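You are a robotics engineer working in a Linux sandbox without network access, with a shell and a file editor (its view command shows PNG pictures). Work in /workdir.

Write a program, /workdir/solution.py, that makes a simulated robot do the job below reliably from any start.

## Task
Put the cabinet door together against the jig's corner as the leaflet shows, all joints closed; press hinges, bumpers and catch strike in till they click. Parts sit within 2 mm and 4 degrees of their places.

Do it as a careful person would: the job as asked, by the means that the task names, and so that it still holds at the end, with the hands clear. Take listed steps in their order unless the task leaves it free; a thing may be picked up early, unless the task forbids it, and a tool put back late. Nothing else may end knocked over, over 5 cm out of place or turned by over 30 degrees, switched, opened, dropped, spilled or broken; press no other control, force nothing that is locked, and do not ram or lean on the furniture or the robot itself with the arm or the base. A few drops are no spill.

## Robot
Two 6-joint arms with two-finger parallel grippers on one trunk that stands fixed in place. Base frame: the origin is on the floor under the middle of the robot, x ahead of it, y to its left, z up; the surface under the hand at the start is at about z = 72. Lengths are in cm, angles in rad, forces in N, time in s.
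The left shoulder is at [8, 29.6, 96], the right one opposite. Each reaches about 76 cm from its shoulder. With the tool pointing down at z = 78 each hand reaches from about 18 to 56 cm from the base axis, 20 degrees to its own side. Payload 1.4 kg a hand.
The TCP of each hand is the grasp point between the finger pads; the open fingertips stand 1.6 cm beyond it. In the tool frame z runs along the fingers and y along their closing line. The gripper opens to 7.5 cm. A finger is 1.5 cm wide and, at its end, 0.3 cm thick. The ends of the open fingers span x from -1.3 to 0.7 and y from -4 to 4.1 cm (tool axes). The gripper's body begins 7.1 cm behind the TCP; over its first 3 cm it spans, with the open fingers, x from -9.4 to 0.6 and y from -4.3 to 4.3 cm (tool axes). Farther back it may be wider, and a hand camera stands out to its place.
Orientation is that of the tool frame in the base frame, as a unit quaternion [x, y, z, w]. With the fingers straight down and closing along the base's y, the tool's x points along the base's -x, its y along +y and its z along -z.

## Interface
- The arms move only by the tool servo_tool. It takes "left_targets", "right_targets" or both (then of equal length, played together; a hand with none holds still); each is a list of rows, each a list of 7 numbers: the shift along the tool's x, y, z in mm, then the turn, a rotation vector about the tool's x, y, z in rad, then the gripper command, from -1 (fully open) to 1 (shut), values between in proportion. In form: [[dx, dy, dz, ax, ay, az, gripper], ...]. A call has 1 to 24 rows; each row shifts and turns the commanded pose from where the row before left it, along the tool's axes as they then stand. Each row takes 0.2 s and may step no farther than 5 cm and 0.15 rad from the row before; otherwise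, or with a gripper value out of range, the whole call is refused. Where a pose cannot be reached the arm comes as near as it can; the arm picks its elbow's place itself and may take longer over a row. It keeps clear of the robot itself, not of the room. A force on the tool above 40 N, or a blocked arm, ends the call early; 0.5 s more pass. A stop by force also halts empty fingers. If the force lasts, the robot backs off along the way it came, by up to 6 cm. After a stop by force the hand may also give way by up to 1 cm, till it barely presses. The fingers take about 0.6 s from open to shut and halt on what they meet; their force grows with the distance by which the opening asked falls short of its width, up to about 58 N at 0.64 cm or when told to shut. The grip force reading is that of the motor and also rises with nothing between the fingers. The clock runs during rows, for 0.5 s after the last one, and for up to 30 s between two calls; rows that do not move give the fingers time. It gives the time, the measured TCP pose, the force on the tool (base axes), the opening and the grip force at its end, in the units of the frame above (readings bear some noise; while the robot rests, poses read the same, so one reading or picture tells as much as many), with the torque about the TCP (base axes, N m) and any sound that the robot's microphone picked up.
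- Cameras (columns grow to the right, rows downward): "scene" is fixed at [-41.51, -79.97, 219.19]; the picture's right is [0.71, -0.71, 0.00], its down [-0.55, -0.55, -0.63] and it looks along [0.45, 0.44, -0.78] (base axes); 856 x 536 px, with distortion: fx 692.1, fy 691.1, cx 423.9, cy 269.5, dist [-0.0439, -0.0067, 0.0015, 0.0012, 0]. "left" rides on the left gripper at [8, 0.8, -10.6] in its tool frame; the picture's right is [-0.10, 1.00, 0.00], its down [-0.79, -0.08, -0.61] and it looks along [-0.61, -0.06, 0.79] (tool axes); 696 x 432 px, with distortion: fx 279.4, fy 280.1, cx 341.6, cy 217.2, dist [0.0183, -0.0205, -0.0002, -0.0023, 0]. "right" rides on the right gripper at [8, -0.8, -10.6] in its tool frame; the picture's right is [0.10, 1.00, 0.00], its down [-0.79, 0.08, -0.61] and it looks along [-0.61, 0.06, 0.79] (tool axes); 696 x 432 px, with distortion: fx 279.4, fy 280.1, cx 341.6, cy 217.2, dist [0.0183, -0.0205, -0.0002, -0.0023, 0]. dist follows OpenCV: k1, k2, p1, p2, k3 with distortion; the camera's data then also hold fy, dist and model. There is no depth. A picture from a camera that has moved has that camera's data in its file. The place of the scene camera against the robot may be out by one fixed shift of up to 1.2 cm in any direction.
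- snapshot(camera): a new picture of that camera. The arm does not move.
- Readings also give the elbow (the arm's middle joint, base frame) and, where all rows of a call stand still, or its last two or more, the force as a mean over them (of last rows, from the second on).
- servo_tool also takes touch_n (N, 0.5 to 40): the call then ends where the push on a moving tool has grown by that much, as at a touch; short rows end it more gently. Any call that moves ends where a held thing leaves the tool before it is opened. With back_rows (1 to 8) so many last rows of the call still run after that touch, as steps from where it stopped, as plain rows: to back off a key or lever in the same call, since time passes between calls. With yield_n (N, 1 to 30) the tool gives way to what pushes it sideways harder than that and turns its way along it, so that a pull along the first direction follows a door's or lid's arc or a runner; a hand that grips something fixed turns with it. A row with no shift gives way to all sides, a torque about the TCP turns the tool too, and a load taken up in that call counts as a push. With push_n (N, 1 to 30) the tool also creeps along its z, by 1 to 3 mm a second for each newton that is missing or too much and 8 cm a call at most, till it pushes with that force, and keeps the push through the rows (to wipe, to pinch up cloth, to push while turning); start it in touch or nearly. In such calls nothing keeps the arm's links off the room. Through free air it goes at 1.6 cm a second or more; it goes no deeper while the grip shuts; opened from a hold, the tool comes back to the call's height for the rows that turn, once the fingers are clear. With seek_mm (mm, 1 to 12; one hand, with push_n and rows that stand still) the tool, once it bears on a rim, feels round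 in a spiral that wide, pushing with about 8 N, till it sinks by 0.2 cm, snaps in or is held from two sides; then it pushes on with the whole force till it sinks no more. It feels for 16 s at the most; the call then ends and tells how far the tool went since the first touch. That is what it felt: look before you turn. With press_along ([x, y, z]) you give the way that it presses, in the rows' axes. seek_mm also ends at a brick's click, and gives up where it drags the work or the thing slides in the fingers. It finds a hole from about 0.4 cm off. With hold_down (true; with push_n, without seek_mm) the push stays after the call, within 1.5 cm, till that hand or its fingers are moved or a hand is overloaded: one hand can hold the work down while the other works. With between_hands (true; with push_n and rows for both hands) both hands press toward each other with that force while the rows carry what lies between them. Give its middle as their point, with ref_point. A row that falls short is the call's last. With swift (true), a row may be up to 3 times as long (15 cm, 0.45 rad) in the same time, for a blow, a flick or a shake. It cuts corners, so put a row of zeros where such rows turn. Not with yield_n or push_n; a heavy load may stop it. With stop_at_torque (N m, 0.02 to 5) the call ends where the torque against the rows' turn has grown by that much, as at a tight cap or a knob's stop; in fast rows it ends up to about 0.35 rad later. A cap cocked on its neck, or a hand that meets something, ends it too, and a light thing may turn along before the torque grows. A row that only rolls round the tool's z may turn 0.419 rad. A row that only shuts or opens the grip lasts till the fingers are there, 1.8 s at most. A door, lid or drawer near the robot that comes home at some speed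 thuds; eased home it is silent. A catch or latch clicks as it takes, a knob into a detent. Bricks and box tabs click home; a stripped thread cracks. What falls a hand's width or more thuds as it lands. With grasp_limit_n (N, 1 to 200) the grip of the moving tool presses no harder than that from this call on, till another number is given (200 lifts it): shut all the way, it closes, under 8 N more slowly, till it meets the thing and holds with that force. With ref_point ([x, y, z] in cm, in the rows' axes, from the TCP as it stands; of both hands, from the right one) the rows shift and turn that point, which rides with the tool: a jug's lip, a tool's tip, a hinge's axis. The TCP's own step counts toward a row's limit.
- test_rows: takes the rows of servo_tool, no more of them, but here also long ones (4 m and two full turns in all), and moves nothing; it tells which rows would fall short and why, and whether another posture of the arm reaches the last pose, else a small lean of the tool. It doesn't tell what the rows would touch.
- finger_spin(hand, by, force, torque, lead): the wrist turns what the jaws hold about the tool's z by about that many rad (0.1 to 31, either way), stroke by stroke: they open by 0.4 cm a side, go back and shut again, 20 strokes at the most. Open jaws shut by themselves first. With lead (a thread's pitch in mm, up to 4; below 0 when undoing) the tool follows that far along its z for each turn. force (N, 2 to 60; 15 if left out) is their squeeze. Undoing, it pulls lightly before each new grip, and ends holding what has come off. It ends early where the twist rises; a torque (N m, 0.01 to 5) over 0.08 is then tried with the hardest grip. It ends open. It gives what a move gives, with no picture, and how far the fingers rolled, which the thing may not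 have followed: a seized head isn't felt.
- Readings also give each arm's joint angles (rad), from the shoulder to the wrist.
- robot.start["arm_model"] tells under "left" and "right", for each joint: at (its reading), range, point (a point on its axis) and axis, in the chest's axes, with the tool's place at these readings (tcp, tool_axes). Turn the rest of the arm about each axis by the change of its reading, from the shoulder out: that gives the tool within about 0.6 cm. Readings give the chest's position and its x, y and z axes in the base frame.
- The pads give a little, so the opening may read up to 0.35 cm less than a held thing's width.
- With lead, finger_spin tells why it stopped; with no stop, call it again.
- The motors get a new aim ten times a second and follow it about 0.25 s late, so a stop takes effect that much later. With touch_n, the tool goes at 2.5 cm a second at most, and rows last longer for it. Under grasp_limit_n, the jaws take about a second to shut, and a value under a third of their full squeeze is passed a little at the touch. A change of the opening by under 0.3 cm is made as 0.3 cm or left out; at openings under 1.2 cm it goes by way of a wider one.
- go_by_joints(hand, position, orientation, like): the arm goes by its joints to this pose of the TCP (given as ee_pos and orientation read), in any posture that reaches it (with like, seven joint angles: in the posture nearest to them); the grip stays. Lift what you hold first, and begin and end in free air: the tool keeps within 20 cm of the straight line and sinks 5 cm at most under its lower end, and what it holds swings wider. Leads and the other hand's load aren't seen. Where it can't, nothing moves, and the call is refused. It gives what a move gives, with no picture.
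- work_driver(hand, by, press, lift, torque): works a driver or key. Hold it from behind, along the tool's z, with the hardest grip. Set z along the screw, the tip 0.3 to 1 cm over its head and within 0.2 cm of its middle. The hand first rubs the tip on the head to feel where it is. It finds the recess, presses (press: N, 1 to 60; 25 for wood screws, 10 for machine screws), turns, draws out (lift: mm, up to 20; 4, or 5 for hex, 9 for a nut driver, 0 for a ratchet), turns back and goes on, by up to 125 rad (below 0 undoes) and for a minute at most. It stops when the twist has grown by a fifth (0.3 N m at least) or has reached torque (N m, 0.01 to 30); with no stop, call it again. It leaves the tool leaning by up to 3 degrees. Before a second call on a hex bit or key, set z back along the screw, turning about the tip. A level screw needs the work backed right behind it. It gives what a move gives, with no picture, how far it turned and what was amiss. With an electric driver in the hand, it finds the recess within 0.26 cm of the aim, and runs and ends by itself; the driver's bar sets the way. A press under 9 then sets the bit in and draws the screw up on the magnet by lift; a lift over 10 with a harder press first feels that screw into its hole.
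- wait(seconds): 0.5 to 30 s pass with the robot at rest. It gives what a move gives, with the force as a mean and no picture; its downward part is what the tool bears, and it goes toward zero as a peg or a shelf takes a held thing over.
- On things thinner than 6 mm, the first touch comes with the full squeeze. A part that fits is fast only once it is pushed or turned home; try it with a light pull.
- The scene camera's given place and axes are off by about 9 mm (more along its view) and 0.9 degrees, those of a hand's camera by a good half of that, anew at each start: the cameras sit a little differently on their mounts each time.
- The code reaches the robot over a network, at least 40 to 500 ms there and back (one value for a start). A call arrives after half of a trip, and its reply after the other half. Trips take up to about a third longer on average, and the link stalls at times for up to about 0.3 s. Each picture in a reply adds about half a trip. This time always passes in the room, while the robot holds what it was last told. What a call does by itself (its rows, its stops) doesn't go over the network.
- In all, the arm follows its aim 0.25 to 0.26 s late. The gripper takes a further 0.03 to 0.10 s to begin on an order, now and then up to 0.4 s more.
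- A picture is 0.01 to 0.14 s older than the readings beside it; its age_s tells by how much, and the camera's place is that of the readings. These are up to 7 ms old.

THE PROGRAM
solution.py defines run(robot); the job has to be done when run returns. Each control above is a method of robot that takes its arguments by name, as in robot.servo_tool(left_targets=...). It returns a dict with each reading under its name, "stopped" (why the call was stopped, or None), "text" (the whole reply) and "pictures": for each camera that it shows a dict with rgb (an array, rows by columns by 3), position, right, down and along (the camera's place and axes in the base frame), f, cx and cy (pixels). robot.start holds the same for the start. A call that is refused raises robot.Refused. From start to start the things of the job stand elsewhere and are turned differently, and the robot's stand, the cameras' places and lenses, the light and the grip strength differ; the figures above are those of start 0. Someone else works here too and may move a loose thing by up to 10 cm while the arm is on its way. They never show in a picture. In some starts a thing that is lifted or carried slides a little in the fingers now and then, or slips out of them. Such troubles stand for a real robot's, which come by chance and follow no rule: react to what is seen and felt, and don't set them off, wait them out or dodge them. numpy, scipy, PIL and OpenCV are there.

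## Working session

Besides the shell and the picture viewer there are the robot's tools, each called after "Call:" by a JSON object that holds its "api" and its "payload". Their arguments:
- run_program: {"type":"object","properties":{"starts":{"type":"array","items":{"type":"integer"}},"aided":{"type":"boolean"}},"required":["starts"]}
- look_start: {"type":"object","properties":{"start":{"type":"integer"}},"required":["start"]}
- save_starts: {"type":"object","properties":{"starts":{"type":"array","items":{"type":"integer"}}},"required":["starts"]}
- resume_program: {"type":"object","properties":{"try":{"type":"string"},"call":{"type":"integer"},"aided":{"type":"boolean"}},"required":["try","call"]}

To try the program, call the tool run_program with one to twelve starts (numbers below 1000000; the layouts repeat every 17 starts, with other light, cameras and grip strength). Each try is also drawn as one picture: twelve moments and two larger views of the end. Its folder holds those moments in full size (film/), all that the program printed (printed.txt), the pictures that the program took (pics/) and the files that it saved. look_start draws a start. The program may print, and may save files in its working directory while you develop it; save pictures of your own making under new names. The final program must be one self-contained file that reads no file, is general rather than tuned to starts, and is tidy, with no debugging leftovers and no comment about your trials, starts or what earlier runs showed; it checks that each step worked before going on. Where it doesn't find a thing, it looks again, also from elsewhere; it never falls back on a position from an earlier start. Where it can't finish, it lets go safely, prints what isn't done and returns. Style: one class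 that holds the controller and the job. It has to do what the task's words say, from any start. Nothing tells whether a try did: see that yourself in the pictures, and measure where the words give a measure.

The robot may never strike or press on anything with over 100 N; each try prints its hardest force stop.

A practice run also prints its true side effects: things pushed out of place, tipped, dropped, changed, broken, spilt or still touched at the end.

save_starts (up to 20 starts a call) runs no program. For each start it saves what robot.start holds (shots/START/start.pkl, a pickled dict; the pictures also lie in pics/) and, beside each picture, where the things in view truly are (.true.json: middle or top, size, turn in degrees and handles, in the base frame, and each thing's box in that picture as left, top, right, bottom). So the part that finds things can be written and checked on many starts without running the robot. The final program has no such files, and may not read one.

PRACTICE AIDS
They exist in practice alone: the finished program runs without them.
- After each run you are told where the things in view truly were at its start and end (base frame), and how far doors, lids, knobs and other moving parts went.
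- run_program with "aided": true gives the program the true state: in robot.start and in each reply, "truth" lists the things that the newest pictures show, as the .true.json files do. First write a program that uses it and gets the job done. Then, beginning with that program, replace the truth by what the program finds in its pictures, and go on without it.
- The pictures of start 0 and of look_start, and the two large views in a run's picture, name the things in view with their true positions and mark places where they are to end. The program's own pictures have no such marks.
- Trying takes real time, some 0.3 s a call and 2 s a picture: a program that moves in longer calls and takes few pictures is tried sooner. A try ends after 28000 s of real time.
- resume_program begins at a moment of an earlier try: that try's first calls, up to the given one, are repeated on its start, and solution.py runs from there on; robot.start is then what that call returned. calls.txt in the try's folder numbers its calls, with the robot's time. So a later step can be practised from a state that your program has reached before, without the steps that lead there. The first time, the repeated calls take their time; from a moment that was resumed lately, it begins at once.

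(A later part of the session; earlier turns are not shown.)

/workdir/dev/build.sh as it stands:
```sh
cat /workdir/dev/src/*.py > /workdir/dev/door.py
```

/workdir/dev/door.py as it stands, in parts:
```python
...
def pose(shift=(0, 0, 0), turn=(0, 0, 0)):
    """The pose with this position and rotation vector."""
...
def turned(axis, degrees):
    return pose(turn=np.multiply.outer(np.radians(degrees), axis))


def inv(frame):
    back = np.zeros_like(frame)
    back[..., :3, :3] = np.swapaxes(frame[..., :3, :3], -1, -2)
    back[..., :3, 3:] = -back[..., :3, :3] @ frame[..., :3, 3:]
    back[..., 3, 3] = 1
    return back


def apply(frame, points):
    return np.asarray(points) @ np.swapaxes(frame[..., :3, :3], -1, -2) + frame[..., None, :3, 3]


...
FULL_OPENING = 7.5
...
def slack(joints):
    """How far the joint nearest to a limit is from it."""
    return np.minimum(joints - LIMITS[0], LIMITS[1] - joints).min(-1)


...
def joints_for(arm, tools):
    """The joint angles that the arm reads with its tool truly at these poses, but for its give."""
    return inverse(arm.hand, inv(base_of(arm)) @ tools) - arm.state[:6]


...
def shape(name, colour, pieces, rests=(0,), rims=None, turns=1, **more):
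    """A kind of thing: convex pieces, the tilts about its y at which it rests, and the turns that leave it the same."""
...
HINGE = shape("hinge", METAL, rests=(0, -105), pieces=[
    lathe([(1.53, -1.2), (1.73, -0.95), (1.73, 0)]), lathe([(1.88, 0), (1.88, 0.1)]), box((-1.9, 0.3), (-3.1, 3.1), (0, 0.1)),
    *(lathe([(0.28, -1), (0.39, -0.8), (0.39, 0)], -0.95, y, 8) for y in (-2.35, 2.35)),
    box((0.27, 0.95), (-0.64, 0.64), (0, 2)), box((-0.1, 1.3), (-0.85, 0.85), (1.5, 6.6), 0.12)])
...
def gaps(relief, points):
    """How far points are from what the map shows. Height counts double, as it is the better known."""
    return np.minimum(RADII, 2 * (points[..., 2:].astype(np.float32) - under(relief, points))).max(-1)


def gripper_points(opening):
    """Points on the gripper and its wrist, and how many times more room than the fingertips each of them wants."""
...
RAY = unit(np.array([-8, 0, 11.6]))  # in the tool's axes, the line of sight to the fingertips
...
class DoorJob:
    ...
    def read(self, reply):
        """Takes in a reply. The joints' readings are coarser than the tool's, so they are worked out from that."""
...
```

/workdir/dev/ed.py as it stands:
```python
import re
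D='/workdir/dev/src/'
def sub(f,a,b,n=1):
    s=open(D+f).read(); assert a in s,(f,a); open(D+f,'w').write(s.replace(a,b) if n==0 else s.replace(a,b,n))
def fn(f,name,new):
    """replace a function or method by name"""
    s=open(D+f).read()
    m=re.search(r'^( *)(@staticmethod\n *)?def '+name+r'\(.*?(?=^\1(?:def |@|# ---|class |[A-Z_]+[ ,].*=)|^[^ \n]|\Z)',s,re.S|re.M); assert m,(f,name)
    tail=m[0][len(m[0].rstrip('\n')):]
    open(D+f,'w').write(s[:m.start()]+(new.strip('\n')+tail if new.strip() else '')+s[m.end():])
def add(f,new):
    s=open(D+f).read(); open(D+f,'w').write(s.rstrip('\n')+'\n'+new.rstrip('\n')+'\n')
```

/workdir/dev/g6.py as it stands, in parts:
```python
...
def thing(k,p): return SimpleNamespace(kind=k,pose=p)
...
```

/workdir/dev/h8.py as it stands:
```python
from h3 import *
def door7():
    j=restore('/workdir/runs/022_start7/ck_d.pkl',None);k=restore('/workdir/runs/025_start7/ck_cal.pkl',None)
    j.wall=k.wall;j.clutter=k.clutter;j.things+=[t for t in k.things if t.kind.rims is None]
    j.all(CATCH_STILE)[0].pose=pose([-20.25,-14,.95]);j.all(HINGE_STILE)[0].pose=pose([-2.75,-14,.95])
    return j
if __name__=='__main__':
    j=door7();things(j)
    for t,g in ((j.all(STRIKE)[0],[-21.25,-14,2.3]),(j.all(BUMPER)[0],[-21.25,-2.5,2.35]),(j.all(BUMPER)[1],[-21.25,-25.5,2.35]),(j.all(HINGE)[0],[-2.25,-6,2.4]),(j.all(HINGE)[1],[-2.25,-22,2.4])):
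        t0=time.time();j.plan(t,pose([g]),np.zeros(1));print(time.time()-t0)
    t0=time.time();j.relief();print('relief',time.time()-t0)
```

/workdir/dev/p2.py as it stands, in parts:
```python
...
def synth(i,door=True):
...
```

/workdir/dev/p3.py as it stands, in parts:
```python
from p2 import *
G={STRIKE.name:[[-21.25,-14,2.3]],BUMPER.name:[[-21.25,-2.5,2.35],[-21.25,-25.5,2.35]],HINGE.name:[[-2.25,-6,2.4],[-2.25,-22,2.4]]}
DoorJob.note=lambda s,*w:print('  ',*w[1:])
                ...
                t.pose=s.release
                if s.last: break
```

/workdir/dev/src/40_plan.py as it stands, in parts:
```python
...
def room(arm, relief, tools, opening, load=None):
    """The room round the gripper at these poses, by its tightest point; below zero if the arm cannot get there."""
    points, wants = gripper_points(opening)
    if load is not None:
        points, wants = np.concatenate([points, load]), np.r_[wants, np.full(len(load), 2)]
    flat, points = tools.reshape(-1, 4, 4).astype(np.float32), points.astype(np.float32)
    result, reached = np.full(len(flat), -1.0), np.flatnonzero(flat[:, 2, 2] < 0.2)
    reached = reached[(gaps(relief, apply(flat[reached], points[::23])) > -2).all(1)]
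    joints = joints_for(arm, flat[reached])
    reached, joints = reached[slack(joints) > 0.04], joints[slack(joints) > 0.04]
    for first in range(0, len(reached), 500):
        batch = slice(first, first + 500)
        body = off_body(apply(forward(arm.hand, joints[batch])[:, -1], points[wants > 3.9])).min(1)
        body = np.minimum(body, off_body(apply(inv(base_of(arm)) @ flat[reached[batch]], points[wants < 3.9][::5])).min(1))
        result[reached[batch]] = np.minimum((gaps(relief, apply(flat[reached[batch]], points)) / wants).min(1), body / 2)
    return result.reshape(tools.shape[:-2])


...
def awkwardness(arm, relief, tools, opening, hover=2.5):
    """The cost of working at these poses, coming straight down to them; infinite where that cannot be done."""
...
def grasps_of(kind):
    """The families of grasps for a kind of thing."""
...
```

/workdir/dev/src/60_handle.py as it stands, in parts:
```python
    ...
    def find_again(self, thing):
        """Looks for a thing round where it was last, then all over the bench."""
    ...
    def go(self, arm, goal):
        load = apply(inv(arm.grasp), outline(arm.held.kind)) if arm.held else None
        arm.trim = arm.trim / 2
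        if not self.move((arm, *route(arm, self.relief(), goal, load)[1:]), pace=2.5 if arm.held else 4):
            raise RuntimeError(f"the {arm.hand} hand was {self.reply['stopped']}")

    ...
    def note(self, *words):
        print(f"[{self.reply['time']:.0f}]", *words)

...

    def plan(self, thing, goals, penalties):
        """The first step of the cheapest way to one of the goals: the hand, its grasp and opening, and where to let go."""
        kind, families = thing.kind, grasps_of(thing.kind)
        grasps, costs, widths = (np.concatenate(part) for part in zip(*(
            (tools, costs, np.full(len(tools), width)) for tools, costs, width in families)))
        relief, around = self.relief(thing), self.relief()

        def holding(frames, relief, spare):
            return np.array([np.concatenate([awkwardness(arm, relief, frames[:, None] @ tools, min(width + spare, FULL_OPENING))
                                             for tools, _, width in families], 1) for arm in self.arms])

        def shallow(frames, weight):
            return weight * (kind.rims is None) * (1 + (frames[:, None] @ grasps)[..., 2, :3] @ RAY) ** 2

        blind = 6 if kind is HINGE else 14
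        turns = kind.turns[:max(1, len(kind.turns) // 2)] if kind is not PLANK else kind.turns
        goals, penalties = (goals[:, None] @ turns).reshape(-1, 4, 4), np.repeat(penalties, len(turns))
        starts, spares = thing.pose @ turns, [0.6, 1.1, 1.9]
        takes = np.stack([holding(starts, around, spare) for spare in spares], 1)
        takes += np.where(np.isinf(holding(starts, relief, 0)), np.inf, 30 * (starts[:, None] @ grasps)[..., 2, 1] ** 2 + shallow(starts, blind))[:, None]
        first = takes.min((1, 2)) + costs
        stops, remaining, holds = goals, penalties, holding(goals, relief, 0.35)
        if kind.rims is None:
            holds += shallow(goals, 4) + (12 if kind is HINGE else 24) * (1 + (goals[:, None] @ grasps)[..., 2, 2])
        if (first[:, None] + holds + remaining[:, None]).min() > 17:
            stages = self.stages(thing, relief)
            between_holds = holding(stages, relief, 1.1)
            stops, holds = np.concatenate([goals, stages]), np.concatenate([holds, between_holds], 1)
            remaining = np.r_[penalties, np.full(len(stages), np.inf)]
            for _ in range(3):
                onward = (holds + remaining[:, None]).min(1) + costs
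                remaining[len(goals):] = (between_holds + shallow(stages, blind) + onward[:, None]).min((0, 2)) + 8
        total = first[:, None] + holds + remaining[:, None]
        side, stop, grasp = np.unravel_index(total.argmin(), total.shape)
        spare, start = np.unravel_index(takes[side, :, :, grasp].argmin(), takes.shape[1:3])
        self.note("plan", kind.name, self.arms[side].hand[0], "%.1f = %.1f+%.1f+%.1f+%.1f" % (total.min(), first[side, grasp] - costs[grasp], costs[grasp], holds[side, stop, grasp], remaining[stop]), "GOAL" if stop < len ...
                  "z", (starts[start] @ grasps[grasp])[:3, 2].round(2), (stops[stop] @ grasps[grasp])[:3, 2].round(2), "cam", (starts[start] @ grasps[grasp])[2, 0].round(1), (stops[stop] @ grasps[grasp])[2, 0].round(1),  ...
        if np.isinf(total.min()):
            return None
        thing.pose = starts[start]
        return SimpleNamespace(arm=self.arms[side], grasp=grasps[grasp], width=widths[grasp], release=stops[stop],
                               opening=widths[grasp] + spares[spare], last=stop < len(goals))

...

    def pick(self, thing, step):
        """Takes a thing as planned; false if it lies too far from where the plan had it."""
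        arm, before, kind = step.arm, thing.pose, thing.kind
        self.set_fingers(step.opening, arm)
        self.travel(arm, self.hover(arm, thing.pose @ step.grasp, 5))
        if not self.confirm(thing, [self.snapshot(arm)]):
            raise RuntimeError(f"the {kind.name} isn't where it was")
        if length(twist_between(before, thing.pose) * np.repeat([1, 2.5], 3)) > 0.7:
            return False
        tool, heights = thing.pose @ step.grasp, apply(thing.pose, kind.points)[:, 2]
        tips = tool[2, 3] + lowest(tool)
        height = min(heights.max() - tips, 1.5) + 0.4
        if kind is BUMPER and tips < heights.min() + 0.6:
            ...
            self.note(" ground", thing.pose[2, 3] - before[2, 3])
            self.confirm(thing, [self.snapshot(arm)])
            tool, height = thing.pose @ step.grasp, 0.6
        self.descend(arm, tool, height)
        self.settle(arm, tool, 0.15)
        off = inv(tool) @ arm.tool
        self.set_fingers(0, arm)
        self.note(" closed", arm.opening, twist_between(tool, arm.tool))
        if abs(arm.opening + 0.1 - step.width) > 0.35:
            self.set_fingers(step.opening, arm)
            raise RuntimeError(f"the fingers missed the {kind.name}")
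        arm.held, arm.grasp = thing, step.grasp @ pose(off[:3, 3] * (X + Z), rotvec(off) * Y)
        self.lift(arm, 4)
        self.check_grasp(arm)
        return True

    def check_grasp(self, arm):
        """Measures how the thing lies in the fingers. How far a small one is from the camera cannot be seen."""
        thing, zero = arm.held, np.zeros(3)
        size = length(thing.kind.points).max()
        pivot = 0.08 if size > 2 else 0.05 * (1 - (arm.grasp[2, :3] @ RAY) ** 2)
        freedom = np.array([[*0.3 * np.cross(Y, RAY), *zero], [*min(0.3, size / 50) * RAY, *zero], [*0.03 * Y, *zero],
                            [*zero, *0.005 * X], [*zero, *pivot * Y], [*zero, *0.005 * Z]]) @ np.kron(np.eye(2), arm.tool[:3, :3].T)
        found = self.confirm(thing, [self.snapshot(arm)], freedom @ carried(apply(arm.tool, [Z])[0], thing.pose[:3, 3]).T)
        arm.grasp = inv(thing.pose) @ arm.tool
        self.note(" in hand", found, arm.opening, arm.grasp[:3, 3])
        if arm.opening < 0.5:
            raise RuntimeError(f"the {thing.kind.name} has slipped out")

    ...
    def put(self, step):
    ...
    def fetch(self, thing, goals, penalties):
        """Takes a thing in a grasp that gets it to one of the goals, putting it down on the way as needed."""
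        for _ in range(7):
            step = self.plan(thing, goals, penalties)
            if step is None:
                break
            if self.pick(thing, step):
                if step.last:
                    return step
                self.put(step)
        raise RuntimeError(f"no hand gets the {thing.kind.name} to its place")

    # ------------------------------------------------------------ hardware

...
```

```bash
cd /workdir/dev; cat > e.py <<'EOF'
from ed import *
f='60_handle.py'
fn(f,'plan','''
    def plan(self, thing, goals, penalties):
        """The first step of the cheapest way to one of the goals: the hand, its grasp and opening, and where to let go.

        What lies too far off to be taken squarely is taken askew, only to be laid down nearer.
        """
        kind, families = thing.kind, grasps_of(thing.kind)
        grasps, costs, widths = (np.concatenate(part) for part in zip(*(
            (tools, costs, np.full(len(tools), width)) for tools, costs, width in families)))
        relief, around = self.relief(thing), self.relief()
        turns, blind = kind.turns[:12], 6 if kind is HINGE else 14
        goals, penalties = (goals[:, None] @ turns).reshape(-1, 4, 4), np.repeat(penalties, len(turns))

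        def holding(frames, relief, spare):
            return np.array([np.concatenate([awkwardness(arm, relief, frames[:, None] @ tools, min(width + spare, FULL_OPENING))
                                             for tools, _, width in families], 1) for arm in self.arms])

        def shallow(frames, weight):
            return weight * (kind.rims is None) * (1 + (frames[:, None] @ grasps)[..., 2, :3] @ RAY) ** 2

        def taking(skew, spares):
            pivot = pose(apply(thing.pose, [4.4 * Z if kind is HINGE else kind.middle])[0])
            starts = pivot @ turned(Z, skew) @ inv(pivot) @ thing.pose @ turns
            extra = 30 * (starts[:, None] @ grasps)[..., 2, 1] ** 2 + shallow(starts, blind) + abs(skew) / 8
            extra = np.where(np.isinf(holding(starts, relief, 0)) | (widths < 1.5) & (skew != 0), np.inf, extra)
            return np.stack([holding(starts, around, spare) + extra for spare in spares], 1), starts, spares, skew

        takes, starts, spares, skew = taking(0, [0.6, 1.1, 1.9])
        if np.isinf(takes.min()):
            takes, starts, spares, skew = min((taking(skew, [2, 2 + abs(skew) / 16]) for skew in (15, -15, 30, -30, 45, -45, 60, -60)),
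                                              key=lambda way: way[0].min())
        first = takes.min((1, 2)) + costs
        stops, remaining, holds = goals, penalties, holding(goals, relief, 0.35)
        if kind.rims is None:
            holds += shallow(goals, 4) + (12 if kind is HINGE else 24) * (1 + (goals[:, None] @ grasps)[..., 2, 2])
        if skew or (first[:, None] + holds + remaining[:, None]).min() > 17:
            stages = self.stages(thing, relief)
            between_holds = holding(stages, relief, 1.1)
            stops, holds = np.concatenate([goals, stages]), np.concatenate([holds, between_holds], 1)
            remaining = np.r_[penalties, np.full(len(stages), np.inf)]
            for _ in range(3):
                onward = (holds + remaining[:, None]).min(1) + costs
                remaining[len(goals):] = (between_holds + shallow(stages, blind) + onward[:, None]).min((0, 2)) + 8
        if skew:
            remaining[(np.arange(len(stops)) < len(goals)) | (np.abs(stops[:, 2, 2] - thing.pose[2, 2]) > 0.3)] = np.inf
        total = first[:, None] + holds + remaining[:, None]
        side, stop, grasp = np.unravel_index(total.argmin(), total.shape)
        spare, start = np.unravel_index(takes[side, :, :, grasp].argmin(), takes.shape[1:3])
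        self.note("plan", kind.name, self.arms[side].hand[0], "%.1f = %.1f+%.1f+%.1f+%.1f" % (total.min(), first[side, grasp] - costs[grasp], costs[grasp], holds[side, stop, grasp], remaining[stop]), "GOAL" if stop < len(goals) else "stage", stops[stop][:3, 3].round(1), stops[stop][2, 2].round(1),
                  "z", (starts[start] @ grasps[grasp])[:3, 2].round(2), (stops[stop] @ grasps[grasp])[:3, 2].round(2), "cam", (starts[start] @ grasps[grasp])[2, 0].round(1), (stops[stop] @ grasps[grasp])[2, 0].round(1), "w", widths[grasp], spares[spare], "SKEW %d" % skew if skew else "")
        if np.isinf(total.min()):
            return None
        return SimpleNamespace(arm=self.arms[side], take=inv(thing.pose) @ starts[start] @ grasps[grasp], grasp=grasps[grasp],
                               width=widths[grasp], opening=widths[grasp] + spares[spare], askew=skew != 0,
                               release=stops[stop], last=stop < len(goals))
''')
s=open(D+f).read()
a=s.index('    def pick(');b=s.index('    def check_grasp')
s=s[:a]+s[a:b].replace('thing.pose @ step.grasp','thing.pose @ step.take').replace('step.width) > 0.35','step.width) > (1 if step.askew else 0.35)')+s[b:]
open(D+f,'w').write(s)
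sub(f,'''                self.put(step)
''','''                self.put(step)
                if step.askew:
                    self.find_again(thing)
''')
sub('40_plan.py','np.flatnonzero(flat[:, 2, 2] < 0.2)','np.flatnonzero(flat[:, 2, 2] < 0.2)')
EOF
python3 e.py; sh build.sh; sed -i 's/\[\[-2.25,-6,2.4\],\[-2.25,-22,2.4\]\]/[[-2.25,-6,1.9],[-2.25,-22,1.9]]/; s/if s.last: break/if s.last: break\n            print("   %.1fs"%(time.time()-t0))/' p3.py; cat p3.py; (python3 p3.py 3 16 2 9 0 1 4 5 > o1.txt &  python3 p3.py 6 7 8 10 11 12 13 14 15 > o2.txt; wait); cat o1.txt | cut -c1-200
```

```text
from p2 import *
G={STRIKE.name:[[-21.25,-14,2.3]],BUMPER.name:[[-21.25,-2.5,2.35],[-21.25,-25.5,2.35]],HINGE.name:[[-2.25,-6,1.9],[-2.25,-22,1.9]]}
DoorJob.note=lambda s,*w:print('  ',*w[1:])
for i in map(int,sys.argv[1:]):
    j=synth(i);print('layout',i,CORN[i])
    for t in j.things:
        if t.kind.rims is None and -27<t.pose[0,3]<2 and t.pose[1,3]>-31: j.things=j.others(t)
    for k in (HINGE,STRIKE,BUMPER):
        for t,g in zip(j.all(k),G[k.name]):
            t0=time.time();print(k.name,t.pose[:3,3].round(1),t.pose[:3,2].round(1))
            for _ in range(4):
                s=j.plan(t,pose([g]),np.zeros(1))
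                if s is None: break
                t.pose=s.release
                if s.last: break
            print("   %.1fs"%(time.time()-t0))
layout 3 (61.4, 18.8)
hinge [ -8.5 -58.9   1.3] [-1.  -0.1 -0.3]
   hinge r 43.1 = 5.5+2.3+3.4+32.0 stage [-16.5  10.    1.3] -0.3 z [ 0.61  0.03 -0.79] [ 0.3   0.53 -0.79] cam -0.6 -0.6 w 1.7 1.1 
   hinge l 24.0 = 5.6+2.3+1.3+14.8 stage [-6.5 25.   0.6] 1.0 z [ 0.3   0.53 -0.79] [ 0.46 -0.8  -0.38] cam -0.6 0.9 w 1.7 1.1 
   hinge l 7.5 = 3.5+1.0+3.0+0.0 GOAL [-2.2 -6.   1.9] 1.0 z [-0.19  0.33 -0.92] [ 0.38  0.   -0.92] cam -0.4 -0.4 w 1.7 1.9 
   6.0s
hinge [ 16.2 -54.6   1.3] [-0.6 -0.7 -0.3]
   hinge l inf = inf+2.2+inf+inf GOAL [ -2.2 -22.    1.9] 1.0 z [-0.38 -0.78 -0.5 ] [-0.26  0.    0.97] cam 0.9 0.3 w 1.7 2 SKEW 15
   2.9s
catch strike [ 12.6 -42.2   0.2] [0. 0. 1.]
   catch strike r 24.7 = 11.4+2.4+10.8+0.0 GOAL [-21.2 -14.    2.3] 1.0 z [ 0.71  0.   -0.71] [ 0.18  0.68 -0.71] cam -0.7 -0.7 w 1.8 1.1 
   3.3s
bumper [ -2.  -54.7   0.1] [ 0.9 -0.3  0. ]
   bumper r 40.3 = 10.5+2.4+1.8+25.7 stage [-24.   10.    0.1] 0.0 z [ 0.67 -0.23 -0.71] [ 0.35  0.61 -0.71] cam -0.7 -0.7 w 1.4 1.9 
   bumper l 17.7 = 3.2+2.3+1.1+11.1 stage [-24.   10.    0.3] 1.0 z [-0.35 -0.61 -0.71] [ 0.35  0.61 -0.71] cam 0.7 -0.7 w 1.4 1.1 
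   bumper l 3.1 = 1.3+0.4+1.4+0.0 GOAL [-21.2  -2.5   2.4] 1.0 z [-0.03  0.13 -0.99] [-0.07 -0.11 -0.99] cam 0.1 0.1 w 1.4 1.1 
   7.7s
layout 16 (51.4, 23.8)
hinge [ -2.6 -55.7   1.3] [ 0.8  0.5 -0.3]
   hinge r 36.4 = 1.6+1.0+2.0+31.8 stage [ -1.5 -52.5   1.3] -0.3 z [ 0. -0. -1.] [ 0.  0. -1.] cam -0.0 -0.0 w 1.7 1.9 
   hinge l 23.8 = 8.2+2.3+1.2+12.1 stage [-21.5  17.5   0.6] 1.0 z [ 0.35 -0.61 -0.71] [ 0.43 -0.75 -0.5 ] cam -0.7 0.9 w 1.7 1.1 
   hinge l 4.4 = 1.6+1.5+1.4+0.0 GOAL [-2.2 -6.   1.9] 1.0 z [-0.  0. -1.] [ 0.  0. -1.] cam -0.0 -0.0 w 1.7 1.9 
   6.9s
hinge [ 16.6 -36.6   1.3] [-0.2 -0.9 -0.3]
   hinge r 44.7 = 9.1+1.8+1.1+32.7 stage [ -1.5 -52.5   1.3] -0.3 z [ 0.32  0.63 -0.71] [ 0.35 -0.61 -0.71] cam -0.7 -0.7 w 1.7 2 SKEW -15
   hinge l 24.7 = 8.2+2.3+1.2+13.1 stage [-21.5  17.5   0.6] 1.0 z [ 0.35 -0.61 -0.71] [ 0.43 -0.75 -0.5 ] cam -0.7 0.9 w 1.7 1.1 
   hinge l 5.7 = 2.2+1.5+2.1+0.0 GOAL [ -2.2 -22.    1.9] 1.0 z [-0.13  0.22 -0.97] [ 0.26  0.   -0.97] cam -0.3 -0.3 w 1.7 1.9 
   6.1s
bumper [-17.  -60.7   0.1] [-0.9  0.4  0. ]
   bumper l inf = inf+2.4+inf+inf GOAL [-21.2  -2.5   2.4] 1.0 z [-0.79  0.1  -0.61] [-0.61  0.    0.79] cam 0.8 0.6 w 1.4 2 SKEW 15
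   5.9s
bumper [ -2.4 -42.4   0.1] [-0.8  0.7  0. ]
   bumper l 23.7 = 12.8+2.3+8.7+0.0 GOAL [-21.2 -25.5   2.4] 1.0 z [ 0.53 -0.46 -0.71] [-0.5  -0.5  -0.71] cam -0.7 0.7 w 1.4 1.1 
   3.9s
layout 2 (56.4, 18.8)
hinge [ -7.  -58.3   1.3] [-0.9 -0.2 -0.3]
   hinge r 37.2 = 1.8+1.8+1.1+32.5 stage [ -1.5 -52.5   1.3] -0.3 z [ 0.25  0.05 -0.97] [ 0.13 -0.22 -0.97] cam -0.3 -0.3 w 1.7 1.9 
   hinge r 24.5 = 4.1+2.3+5.3+12.9 stage [-21.5  17.5   0.6] 1.0 z [ 0.3  -0.53 -0.79] [ 0.    0.92 -0.38] cam 0.6 -0.9 w 1.7 1.1 
   hinge l 5.8 = 2.3+1.5+2.1+0.0 GOAL [-2.2 -6.   1.9] 1.0 z [-0.   -0.26 -0.97] [ 0.26  0.   -0.97] cam -0.3 -0.3 w 1.7 1.9 
   6.1s
hinge [  0.9 -39.3   1.3] [-0.5 -0.9 -0.3]
   hinge r 22.6 = 4.0+1.4+2.6+14.5 stage [ -1.5 -52.5   0.6] 1.0 z [ 0.33  0.62 -0.71] [-0.   -0.87 -0.5 ] cam 0.7 -0.9 w 1.7 1.1 
   hinge r 7.2 = 2.7+1.5+2.9+0.0 GOAL [ -2.2 -22.    1.9] 1.0 z [ 0.    0.38 -0.92] [ 0.38  0.   -0.92] cam -0.4 -0.4 w 1.7 1.9 
   3.4s
bumper [ 17.6 -39.4   0.1] [-0.3 -0.9  0. ]
   bumper l inf = inf+2.4+inf+inf GOAL [-21.2  -2.5   2.4] 1.0 z [-0.07 -0.79 -0.61] [-0.61  0.    0.79] cam 0.8 0.6 w 1.4 2 SKEW 15
   5.8s
layout 9 (51.4, 28.8)
hinge [-14.2 -60.5   1.3] [ 1.   0.1 -0.3]
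   hinge r 34.2 = 2.6+1.4+1.9+28.3 stage [ -1.5 -52.5   1.3] -0.3 z [ 0.26  0.03 -0.97] [-0.13  0.22 -0.97] cam -0.3 -0.3 w 1.7 1.9 
   hinge l 20.4 = 5.4+1.8+1.2+12.1 stage [-21.5  17.5   0.6] 1.0 z [ 0.35 -0.61 -0.71] [-0.43  0.75 -0.5 ] cam -0.7 0.9 w 1.7 1.9 
   hinge l 4.4 = 1.5+1.5+1.3+0.0 GOAL [-2.2 -6.   1.9] 1.0 z [ 0. -0. -1.] [ 0.  0. -1.] cam -0.0 -0.0 w 1.7 1.9 
   7.1s
hinge [ 13.7 -57.3   1.3] [-0.9  0.3 -0.3]
   hinge r 33.3 = 2.1+1.8+1.1+28.3 stage [ -1.5 -52.5   1.3] -0.3 z [ 0.25 -0.08 -0.97] [ 0.13 -0.22 -0.97] cam -0.3 -0.3 w 1.7 1.9 
   hinge l 20.5 = 5.4+1.8+1.2+12.2 stage [-21.5  17.5   0.6] 1.0 z [ 0.35 -0.61 -0.71] [-0.43  0.75 -0.5 ] cam -0.7 0.9 w 1.7 1.9 
   hinge l 4.9 = 1.8+1.5+1.6+0.0 GOAL [ -2.2 -22.    1.9] 1.0 z [ 0.07 -0.11 -0.99] [ 0.13  0.   -0.99] cam -0.1 -0.1 w 1.7 1.9 
   6.9s
catch strike [ 15.9 -49.    0.2] [0. 0. 1.]
   catch strike r 14.5 = 7.2+1.4+5.9+0.0 GOAL [-21.2 -14.    2.3] 1.0 z [ 0.5   0.   -0.87] [-0.25  0.43 -0.87] cam -0.5 -0.5 w 1.8 0.6 
   1.0s
bumper [ 16.7 -44.1   0.1] [0.5 0.8 0. ]
   bumper l inf = inf+2.4+inf+inf GOAL [-21.2  -2.5   2.4] 1.0 z [ 0.23  0.76 -0.61] [-0.61  0.    0.79] cam 0.8 0.6 w 1.4 2 SKEW 15
   6.4s
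layout 0 (46.4, 23.8)
hinge [-14.9 -62.5   1.3] [-0.6  0.8 -0.3]
   hinge r 34.4 = 2.5+2.2+1.1+28.6 stage [ -4.  -52.5   1.3] -0.3 z [ 0. -0. -1.] [ 0. -0. -1.] cam -0.0 -0.0 w 1.7 1.1 
   hinge l 20.7 = 5.7+1.8+1.2+12.1 stage [-21.5  17.5   0.6] 1.0 z [ 0.35 -0.61 -0.71] [-0.43  0.75 -0.5 ] cam -0.7 0.9 w 1.7 1.9 
   hinge l 4.4 = 1.6+1.5+1.3+0.0 GOAL [-2.2 -6.   1.9] 1.0 z [ 0. -0. -1.] [ 0.  0. -1.] cam -0.0 -0.0 w 1.7 1.9 
   7.3s
hinge [ 13.7 -46.    1.3] [ 0.6  0.7 -0.3]
   hinge r 40.7 = 6.4+4.4+1.2+28.7 stage [ -4.  -52.5   1.3] -0.3 z [ 0.23 -0.5  -0.84] [ 0.55  0.06 -0.84] cam -0.5 -0.5 w 1.25 1.9 
   hinge l 20.8 = 5.7+1.8+1.2+12.1 stage [-21.5  17.5   0.6] 1.0 z [ 0.35 -0.61 -0.71] [-0.43  0.75 -0.5 ] cam -0.7 0.9 w 1.7 1.9 
   hinge l 4.5 = 1.6+1.5+1.5+0.0 GOAL [ -2.2 -22.    1.9] 1.0 z [ 0. -0. -1.] [ 0.  0. -1.] cam -0.0 -0.0 w 1.7 1.9 
   7.6s
catch strike [  4.  -60.6   0.2] [0. 0. 1.]
   catch strike r 3.7 = 1.5+0.5+1.7+0.0 GOAL [-21.2 -14.    2.3] 1.0 z [-0.11  0.07 -0.99] [-0.11  0.07 -0.99] cam 0.1 0.1 w 1.8 1.1 
   1.1s
bumper [  0.  -37.    0.1] [-0.7 -0.7  0. ]
   bumper r 26.7 = 11.5+1.1+2.1+12.1 stage [ -4.  -32.5   0.3] 1.0 z [ 0.49  0.51 -0.71] [-0.35  0.61 -0.71] cam -0.7 0.7 w 1.4 1.1 
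   bumper l 3.4 = 1.6+0.4+1.4+0.0 GOAL [-21.2  -2.5   2.4] 1.0 z [ 0.11  0.07 -0.99] [-0.11  0.07 -0.99] cam 0.1 0.1 w 1.4 1.9 
   6.3s
bumper [  0.9 -50.    0.1] [-0.8 -0.6  0. ]
   bumper r 25.5 = 11.2+1.1+2.1+11.1 stage [ -4.  -32.5   0.3] 1.0 z [ 0.56  0.43 -0.71] [-0.35  0.61 -0.71] cam -0.7 0.7 w 1.4 1.9 
   bumper r 3.1 = 1.3+0.4+1.4+0.0 GOAL [-21.2 -25.5   2.4] 1.0 z [-0.09  0.09 -0.99] [-0.13  0.   -0.99] cam 0.1 0.1 w 1.4 1.9 
   7.5s
layout 1 (56.4, 18.8)
hinge [ -2.6 -39.5   0.6] [0. 0. 1.]
   hinge r 17.5 = 6.9+1.0+9.6+0.0 GOAL [-2.2 -6.   1.9] 1.0 z [ 0.79  0.01 -0.61] [ 0.79  0.   -0.61] cam -0.8 -0.8 w 1.7 1.9 
   3.1s
hinge [ -0.3 -55.1   1.3] [-0.4  0.9 -0.3]
   hinge r 22.3 = 3.8+1.4+2.6+14.5 stage [ -1.5 -52.5   0.6] 1.0 z [ 0.32 -0.63 -0.71] [-0.   -0.87 -0.5 ] cam 0.7 -0.9 w 1.7 1.1 
   hinge r 7.2 = 2.7+1.5+2.9+0.0 GOAL [ -2.2 -22.    1.9] 1.0 z [ 0.    0.38 -0.92] [ 0.38  0.   -0.92] cam -0.4 -0.4 w 1.7 1.9 
   4.1s
catch strike [ 15.7 -50.    0.2] [0. 0. 1.]
   catch strike r 22.1 = 10.6+0.2+11.3+0.0 GOAL [-21.2 -14.    2.3] 1.0 z [ 0.71  0.   -0.71] [ 0.    0.71 -0.71] cam -0.7 -0.7 w 1.8 1.1 
   4.2s
bumper [ -6.8 -63.5   0.1] [-0.1 -1.   0. ]
   bumper r 33.9 = 4.6+1.7+1.2+26.4 stage [ -1.5 -42.5   0.1] 0.0 z [ 0.24 -0.16 -0.96] [-0.   -0.13 -0.99] cam 0.1 0.1 w 1.4 1.1 
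   bumper r 18.4 = 4.5+1.0+1.3+11.7 stage [ -1.5 -42.5   0.3] 1.0 z [ 0.    0.71 -0.71] [ 0.    0.71 -0.71] cam 0.7 -0.7 w 1.4 0.6 
   bumper r 3.7 = 1.4+0.4+1.9+0.0 GOAL [-21.2  -2.5   2.4] 1.0 z [ 0.03 -0.13 -0.99] [-0.07  0.11 -0.99] cam 0.1 0.1 w 1.4 1.1 
   10.0s
layout 4 (51.4, 13.8)
hinge [-19.3 -59.2   1.3] [ 1.  -0.2 -0.3]
   hinge r 30.9 = 1.4+1.4+1.3+26.8 stage [ -4.  -55.    1.3] -0.3 z [-0.13  0.02 -0.99] [ 0.   -0.13 -0.99] cam 0.1 0.1 w 1.7 1.9 
   hinge r 18.8 = 1.9+2.3+2.5+12.1 stage [-21.5  17.5   0.6] 1.0 z [-0.   -0.61 -0.79] [-0.46  0.8  -0.38] cam 0.6 -0.9 w 1.7 1.1 
   hinge l 4.8 = 1.7+1.5+1.6+0.0 GOAL [-2.2 -6.   1.9] 1.0 z [ 0.07 -0.11 -0.99] [ 0.13  0.   -0.99] cam -0.1 -0.1 w 1.7 1.9 
   8.3s
hinge [ 10.3 -57.6   1.3] [-1.   0.1 -0.3]
   hinge r 21.4 = 6.1+1.8+1.2+12.3 stage [ -1.5 -52.5   0.6] 1.0 z [ 0.7  -0.09 -0.71] [-0.   -0.87 -0.5 ] cam -0.7 0.9 w 1.7 1.1 
   hinge r 5.0 = 1.9+1.5+1.6+0.0 GOAL [ -2.2 -22.    1.9] 1.0 z [ 0.    0.13 -0.99] [ 0.13  0.   -0.99] cam -0.1 -0.1 w 1.7 1.9 
   4.4s
bumper [ 17.  -38.4   0.1] [0.9 0.5 0. ]
   bumper r 41.6 = 11.5+2.4+2.2+25.4 stage [-24.   10.    0.1] 0.0 z [ 0.61  0.36 -0.71] [ 0.35  0.61 -0.71] cam -0.7 -0.7 w 1.4 1.1 
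   bumper l 17.4 = 3.0+2.3+1.1+11.1 stage [-11.5  12.5   0.3] 1.0 z [-0.35 -0.61 -0.71] [ 0.35 -0.61 -0.71] cam 0.7 -0.7 w 1.4 1.1 
   bumper l 3.1 = 1.3+0.4+1.4+0.0 GOAL [-21.2  -2.5   2.4] 1.0 z [-0.03  0.13 -0.99] [-0.11 -0.07 -0.99] cam 0.1 0.1 w 1.4 1.1 
   12.9s
layout 5 (46.4, 28.8)
hinge [  8.8 -59.6   1.3] [-1.  -0.1 -0.3]
   hinge r 32.6 = 2.1+1.0+1.3+28.2 stage [ -1.5 -52.5   1.3] -0.3 z [ 0.  0. -1.] [ 0. -0. -1.] cam -0.0 -0.0 w 1.7 1.9 
   hinge l 20.4 = 5.4+1.8+1.1+12.1 stage [-16.5  10.    0.6] 1.0 z [ 0.35 -0.61 -0.71] [ 0.43 -0.75 -0.5 ] cam -0.7 0.9 w 1.7 1.9 
   hinge l 4.4 = 1.6+1.5+1.3+0.0 GOAL [-2.2 -6.   1.9] 1.0 z [-0.  0. -1.] [ 0.  0. -1.] cam -0.0 -0.0 w 1.7 1.9 
   8.1s
hinge [ 11.2 -47.4   1.3] [-0.3  0.9 -0.3]
   hinge r 33.1 = 1.9+1.4+1.5+28.3 stage [ -1.5 -52.5   1.3] -0.3 z [-0.04  0.12 -0.99] [-0.07  0.11 -0.99] cam -0.1 -0.1 w 1.7 1.9 
   hinge l 20.4 = 5.4+1.8+1.1+12.2 stage [-16.5  10.    0.6] 1.0 z [ 0.35 -0.61 -0.71] [ 0.43 -0.75 -0.5 ] cam -0.7 0.9 w 1.7 1.9 
   hinge l 4.4 = 1.6+1.5+1.4+0.0 GOAL [ -2.2 -22.    1.9] 1.0 z [-0.  0. -1.] [ 0.  0. -1.] cam -0.0 -0.0 w 1.7 1.9 
   7.8s
bumper [  0.6 -44.8   0.1] [ 1.  -0.3  0. ]
   bumper r 28.4 = 1.4+0.0+1.2+25.8 stage [ -4.  -32.5   0.1] 0.0 z [-0.13  0.03 -0.99] [-0.07  0.11 -0.99] cam 0.1 0.1 w 1.4 1.9 
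   bumper r 17.8 = 4.4+1.0+1.1+11.3 stage [ -4.  -32.5   0.3] 1.0 z [-0.35  0.61 -0.71] [ 0.61  0.35 -0.71] cam 0.7 -0.7 w 1.4 0.6 
   bumper l 3.2 = 1.4+0.4+1.4+0.0 GOAL [-21.2  -2.5   2.4] 1.0 z [ 0.09  0.09 -0.99] [-0.13  0.   -0.99] cam 0.1 0.1 w 1.4 1.9 
   11.2s
```

```bash
cd /workdir/dev; grep -c inf o2.txt; grep -B1 inf o2.txt | cut -c1-120; cat > r3.py <<'EOF'
from p2 import *
for i,k,n in ((3,HINGE,1),(16,BUMPER,0),(2,BUMPER,1),(9,BUMPER,1)):
    j=synth(i);t=j.all(k)[n];around=j.relief();a=j.right
    print(i,k.name,t.pose[:3,3],'wall',j.wall)
    for skew in (0,15,-15,30,-30,45,-45,60,-60):
        pivot = pose(apply(t.pose, [4.4 * Z if k is HINGE else k.middle])[0])
        starts = pivot @ turned(Z, skew) @ inv(pivot) @ t.pose @ k.turns[:12]
        tools,c,w=grasps_of(k)[0]
        T=(starts[:,None]@tools).reshape(-1,4,4);T=T[(np.abs(T[:,2,1])<.3)&(T[:,2,2]<0)]
        s=slack(joints_for(a,T));T=T[s>0];s=s[s>0]
        if not len(T): print('  ',skew,'none');continue
        P,W=gripper_points(w+2+abs(skew)/16);g=gaps(around,apply(T,P))/W
        b=np.argsort(-g.min(1))[:2]
        print('  ',skew,len(T),[('%.2f'%g[x].min(),'slack %.2f %.2f'%(s[x],slack(joints_for(a,pose(2.5*Z)@T[x]))),'pitch %.0f'%np.degrees(np.arccos(-T[x,2,2])),P[g[x].argmin()].round(1),apply(T[x],P)[g[x].argmin()].round(1)) for x in b])
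EOF
python3 r3.py
```

```text
1
bumper [ 12.2 -35.9   0.1] [-1.   0.1  0. ]
   bumper l inf = inf+2.4+inf+0.0 GOAL [-21.2 -25.5   2.4] 1.0 z [-0.79  0.08 -0.61] [-0.61  0.    0.79] cam 0.8 0.6 w 1
3 hinge [ 16.159 -54.584   1.261] wall 21.0
   0 none
   15 none
   -15 14 [('-10.35', 'slack 0.07 0.20', 'pitch 68', array([ -1.2,  -3.2, -19. ]), array([  0. , -70.6,   9.3])), ('-10.58', 'slack 0.17 0.26', 'pitch 68', array([ -1.2,  -3.2, -19. ]), array([ -0.4, -70.9,   8.8]))]
   30 none
   -30 26 [('-1.68', 'slack 0.12 0.17', 'pitch 53', array([  6.5,  -2.2, -13. ]), array([ -1. , -65.1,   3.3])), ('-2.03', 'slack 0.55 0.58', 'pitch 60', array([  6.5,  -2.2, -13. ]), array([ -1.6, -65.3,   1.6]))]
   45 none
   -45 29 [('-0.03', 'slack 0.07 0.13', 'pitch 53', array([ 9.8, -2.2, -9.3]), array([  0.3, -60.9,  -0.7])), ('-0.18', 'slack 0.37 0.39', 'pitch 53', array([ 9.8, -2.2, -9.3]), array([ -0.9, -61. ,  -1. ]))]
   60 none
   -60 30 [('0.15', 'slack 0.01 0.05', 'pitch 45', array([0.6, 3.7, 1.6]), array([ 12.9, -53.9,  -0.5])), ('-0.18', 'slack 0.42 0.44', 'pitch 53', array([ 9.8, -2.2, -9.3]), array([ -1.2, -57.2,  -1. ]))]
16 bumper [-16.957 -60.687   0.1  ] wall 21.0
   0 342 [('0.09', 'slack 0.97 0.88', 'pitch 15', array([0.6, 2. , 1.6]), array([-17.1, -58.6,  -0.6])), ('0.09', 'slack 0.97 0.89', 'pitch 15', array([0.6, 2. , 1.6]), array([-17.3, -58.5,  -0.6]))]
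   15 345 [('0.12', 'slack 0.31 0.26', 'pitch 30', array([0.6, 2.2, 1.6]), array([-17.6, -58.4,   0.2])), ('0.12', 'slack 0.83 0.84', 'pitch 8', array([0.6, 2.2, 0.9]), array([-17.6, -58.4,   0.2]))]
   -15 362 [('-0.15', 'slack 0.89 0.81', 'pitch 15', array([0.6, 2.4, 1.6]), array([-16.7, -58. ,  -0.7])), ('-0.15', 'slack 0.88 0.80', 'pitch 15', array([0.6, 2.4, 1.6]), array([-16.3, -58.3,  -0.7]))]
   30 360 [('0.00', 'slack 0.88 0.80', 'pitch 8', array([0.6, 2.6, 1.6]), array([-18.5, -58.2,   0. ])), ('0.00', 'slack 0.88 0.81', 'pitch 8', array([0.6, 2.6, 1.6]), array([-18.2, -58.2,  -0.1]))]
   -30 423 [('-0.39', 'slack 0.82 0.75', 'pitch 15', array([0.6, 2.9, 1.6]), array([-15.5, -58.1,  -0.8])), ('-0.39', 'slack 0.83 0.75', 'pitch 15', array([0.6, 2.9, 1.6]), array([-15.7, -57.9,  -0.8]))]
   45 469 [('0.12', 'slack 0.27 0.22', 'pitch 38', array([0.1, 3.1, 1.6]), array([-19.1, -58.1,   0.2])), ('0.12', 'slack 0.26 0.21', 'pitch 38', array([0.1, 3.1, 1.6]), array([-18.8, -58. ,   0.1]))]
   -45 801 [('0.25', 'slack 0.49 0.50', 'pitch 45', array([-0.4, -3.1,  1.6]), array([-19.9, -62. ,   0.3])), ('0.25', 'slack 0.53 0.53', 'pitch 38', array([-0.4, -3.1,  1.6]), array([-19.9, -61.8,   0.1]))]
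   60 825 [('-0.61', 'slack 0.23 0.18', 'pitch 45', array([-0.4,  3.6,  1.6]), array([-19.6, -58.1,  -0. ])), ('-0.64', 'slack 0.39 0.34', 'pitch 38', array([-0.4,  3.6,  1.6]), array([-19.6, -58.1,  -0. ]))]
   -60 838 [('0.50', 'slack 0.37 0.37', 'pitch 15', array([0.6, 3.6, 1.6]), array([-20.5, -61.8,   0.2])), ('0.50', 'slack 0.29 0.29', 'pitch 8', array([0.6, 3.6, 1.6]), array([-20.5, -61.6,  -0.1]))]
2 bumper [ 17.584 -39.356   0.1  ] wall 21.0
   0 none
   15 none
   -15 72 [('-0.77', 'slack 0.27 0.30', 'pitch 54', array([0.6, 2.4, 1.6]), array([ 15.4, -38.6,  -1. ])), ('-0.95', 'slack 0.24 0.28', 'pitch 54', array([0.6, 2.4, 1.6]), array([ 15.5, -38.5,  -1.1]))]
   30 none
   -30 147 [('-0.33', 'slack 0.03 0.10', 'pitch 52', array([ 9.8, -2.2, -9.3]), array([  7.5, -50.7,  -1.3])), ('-0.43', 'slack 0.09 0.15', 'pitch 52', array([ 9.8, -2.2, -9.3]), array([  7.4, -50.8,  -1.5]))]
   45 none
   -45 170 [('-0.23', 'slack 0.48 0.50', 'pitch 52', array([ 9.8, -2.2, -9.3]), array([  5.1, -47.7,  -1.1])), ('-0.28', 'slack 0.46 0.48', 'pitch 52', array([ 9.8, -2.2, -9.3]), array([  5.2, -47.6,  -1.2]))]
   60 none
   -60 179 [('0.03', 'slack 0.01 0.05', 'pitch 45', array([ 9.8,  2.2, -9.3]), array([  2.7, -39.8,   0.7])), ('0.00', 'slack 0.08 0.10', 'pitch 45', array([ 9.8,  2.2, -9.3]), array([  2.6, -39.9,   0.8]))]
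9 bumper [ 16.697 -44.135   0.1  ] wall 21.0
   0 47 [('-0.20', 'slack 0.06 0.06', 'pitch 45', array([0.6, 1.7, 1.6]), array([ 15.2, -43.4,  -0.7])), ('-0.33', 'slack 0.15 0.12', 'pitch 33', array([0.6, 2. , 1.6]), array([ 15.2, -43.1,  -0.8]))]
   15 72 [('-0.42', 'slack 0.13 0.13', 'pitch 27', array([-0.9, -2.3,  1.6]), array([ 14.7, -43.5,  -0.8])), ('-0.52', 'slack 0.15 0.15', 'pitch 33', array([-0.9, -2.3,  1.6]), array([ 14.7, -43.5,  -0.9]))]
   -15 65 [('-0.05', 'slack 0.53 0.54', 'pitch 45', array([ 9.8, -2.2, -9.3]), array([  7.9, -55.3,   0.8])), ('-0.12', 'slack 0.52 0.53', 'pitch 45', array([ 9.8, -2.2, -9.3]), array([  8. , -55.2,   0.7]))]
   30 none
   -30 72 [('0.25', 'slack 0.69 0.69', 'pitch 45', array([-9.4, -4.3, -7.1]), array([ 19.7, -47.3,  12.8])), ('0.25', 'slack 0.70 0.70', 'pitch 45', array([-9.4, -4.3, -7.1]), array([ 19.6, -47.4,  12.9]))]
   45 none
   -45 81 [('0.12', 'slack 0.40 0.39', 'pitch 38', array([-9.4, -4.3, -7.1]), array([ 20.3, -47.6,  12.7])), ('0.12', 'slack 0.38 0.37', 'pitch 38', array([-9.4, -4.3, -7.1]), array([ 20.4, -47.6,  12.5]))]
   60 none
   -60 72 [('0.00', 'slack 0.36 0.35', 'pitch 38', array([ 0.6, -4. ,  0.9]), array([ 16. , -48. ,   0.1])), ('0.00', 'slack 0.34 0.33', 'pitch 38', array([ 0.6, -4. ,  0.9]), array([ 16.1, -48. ,  -0. ]))]
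```

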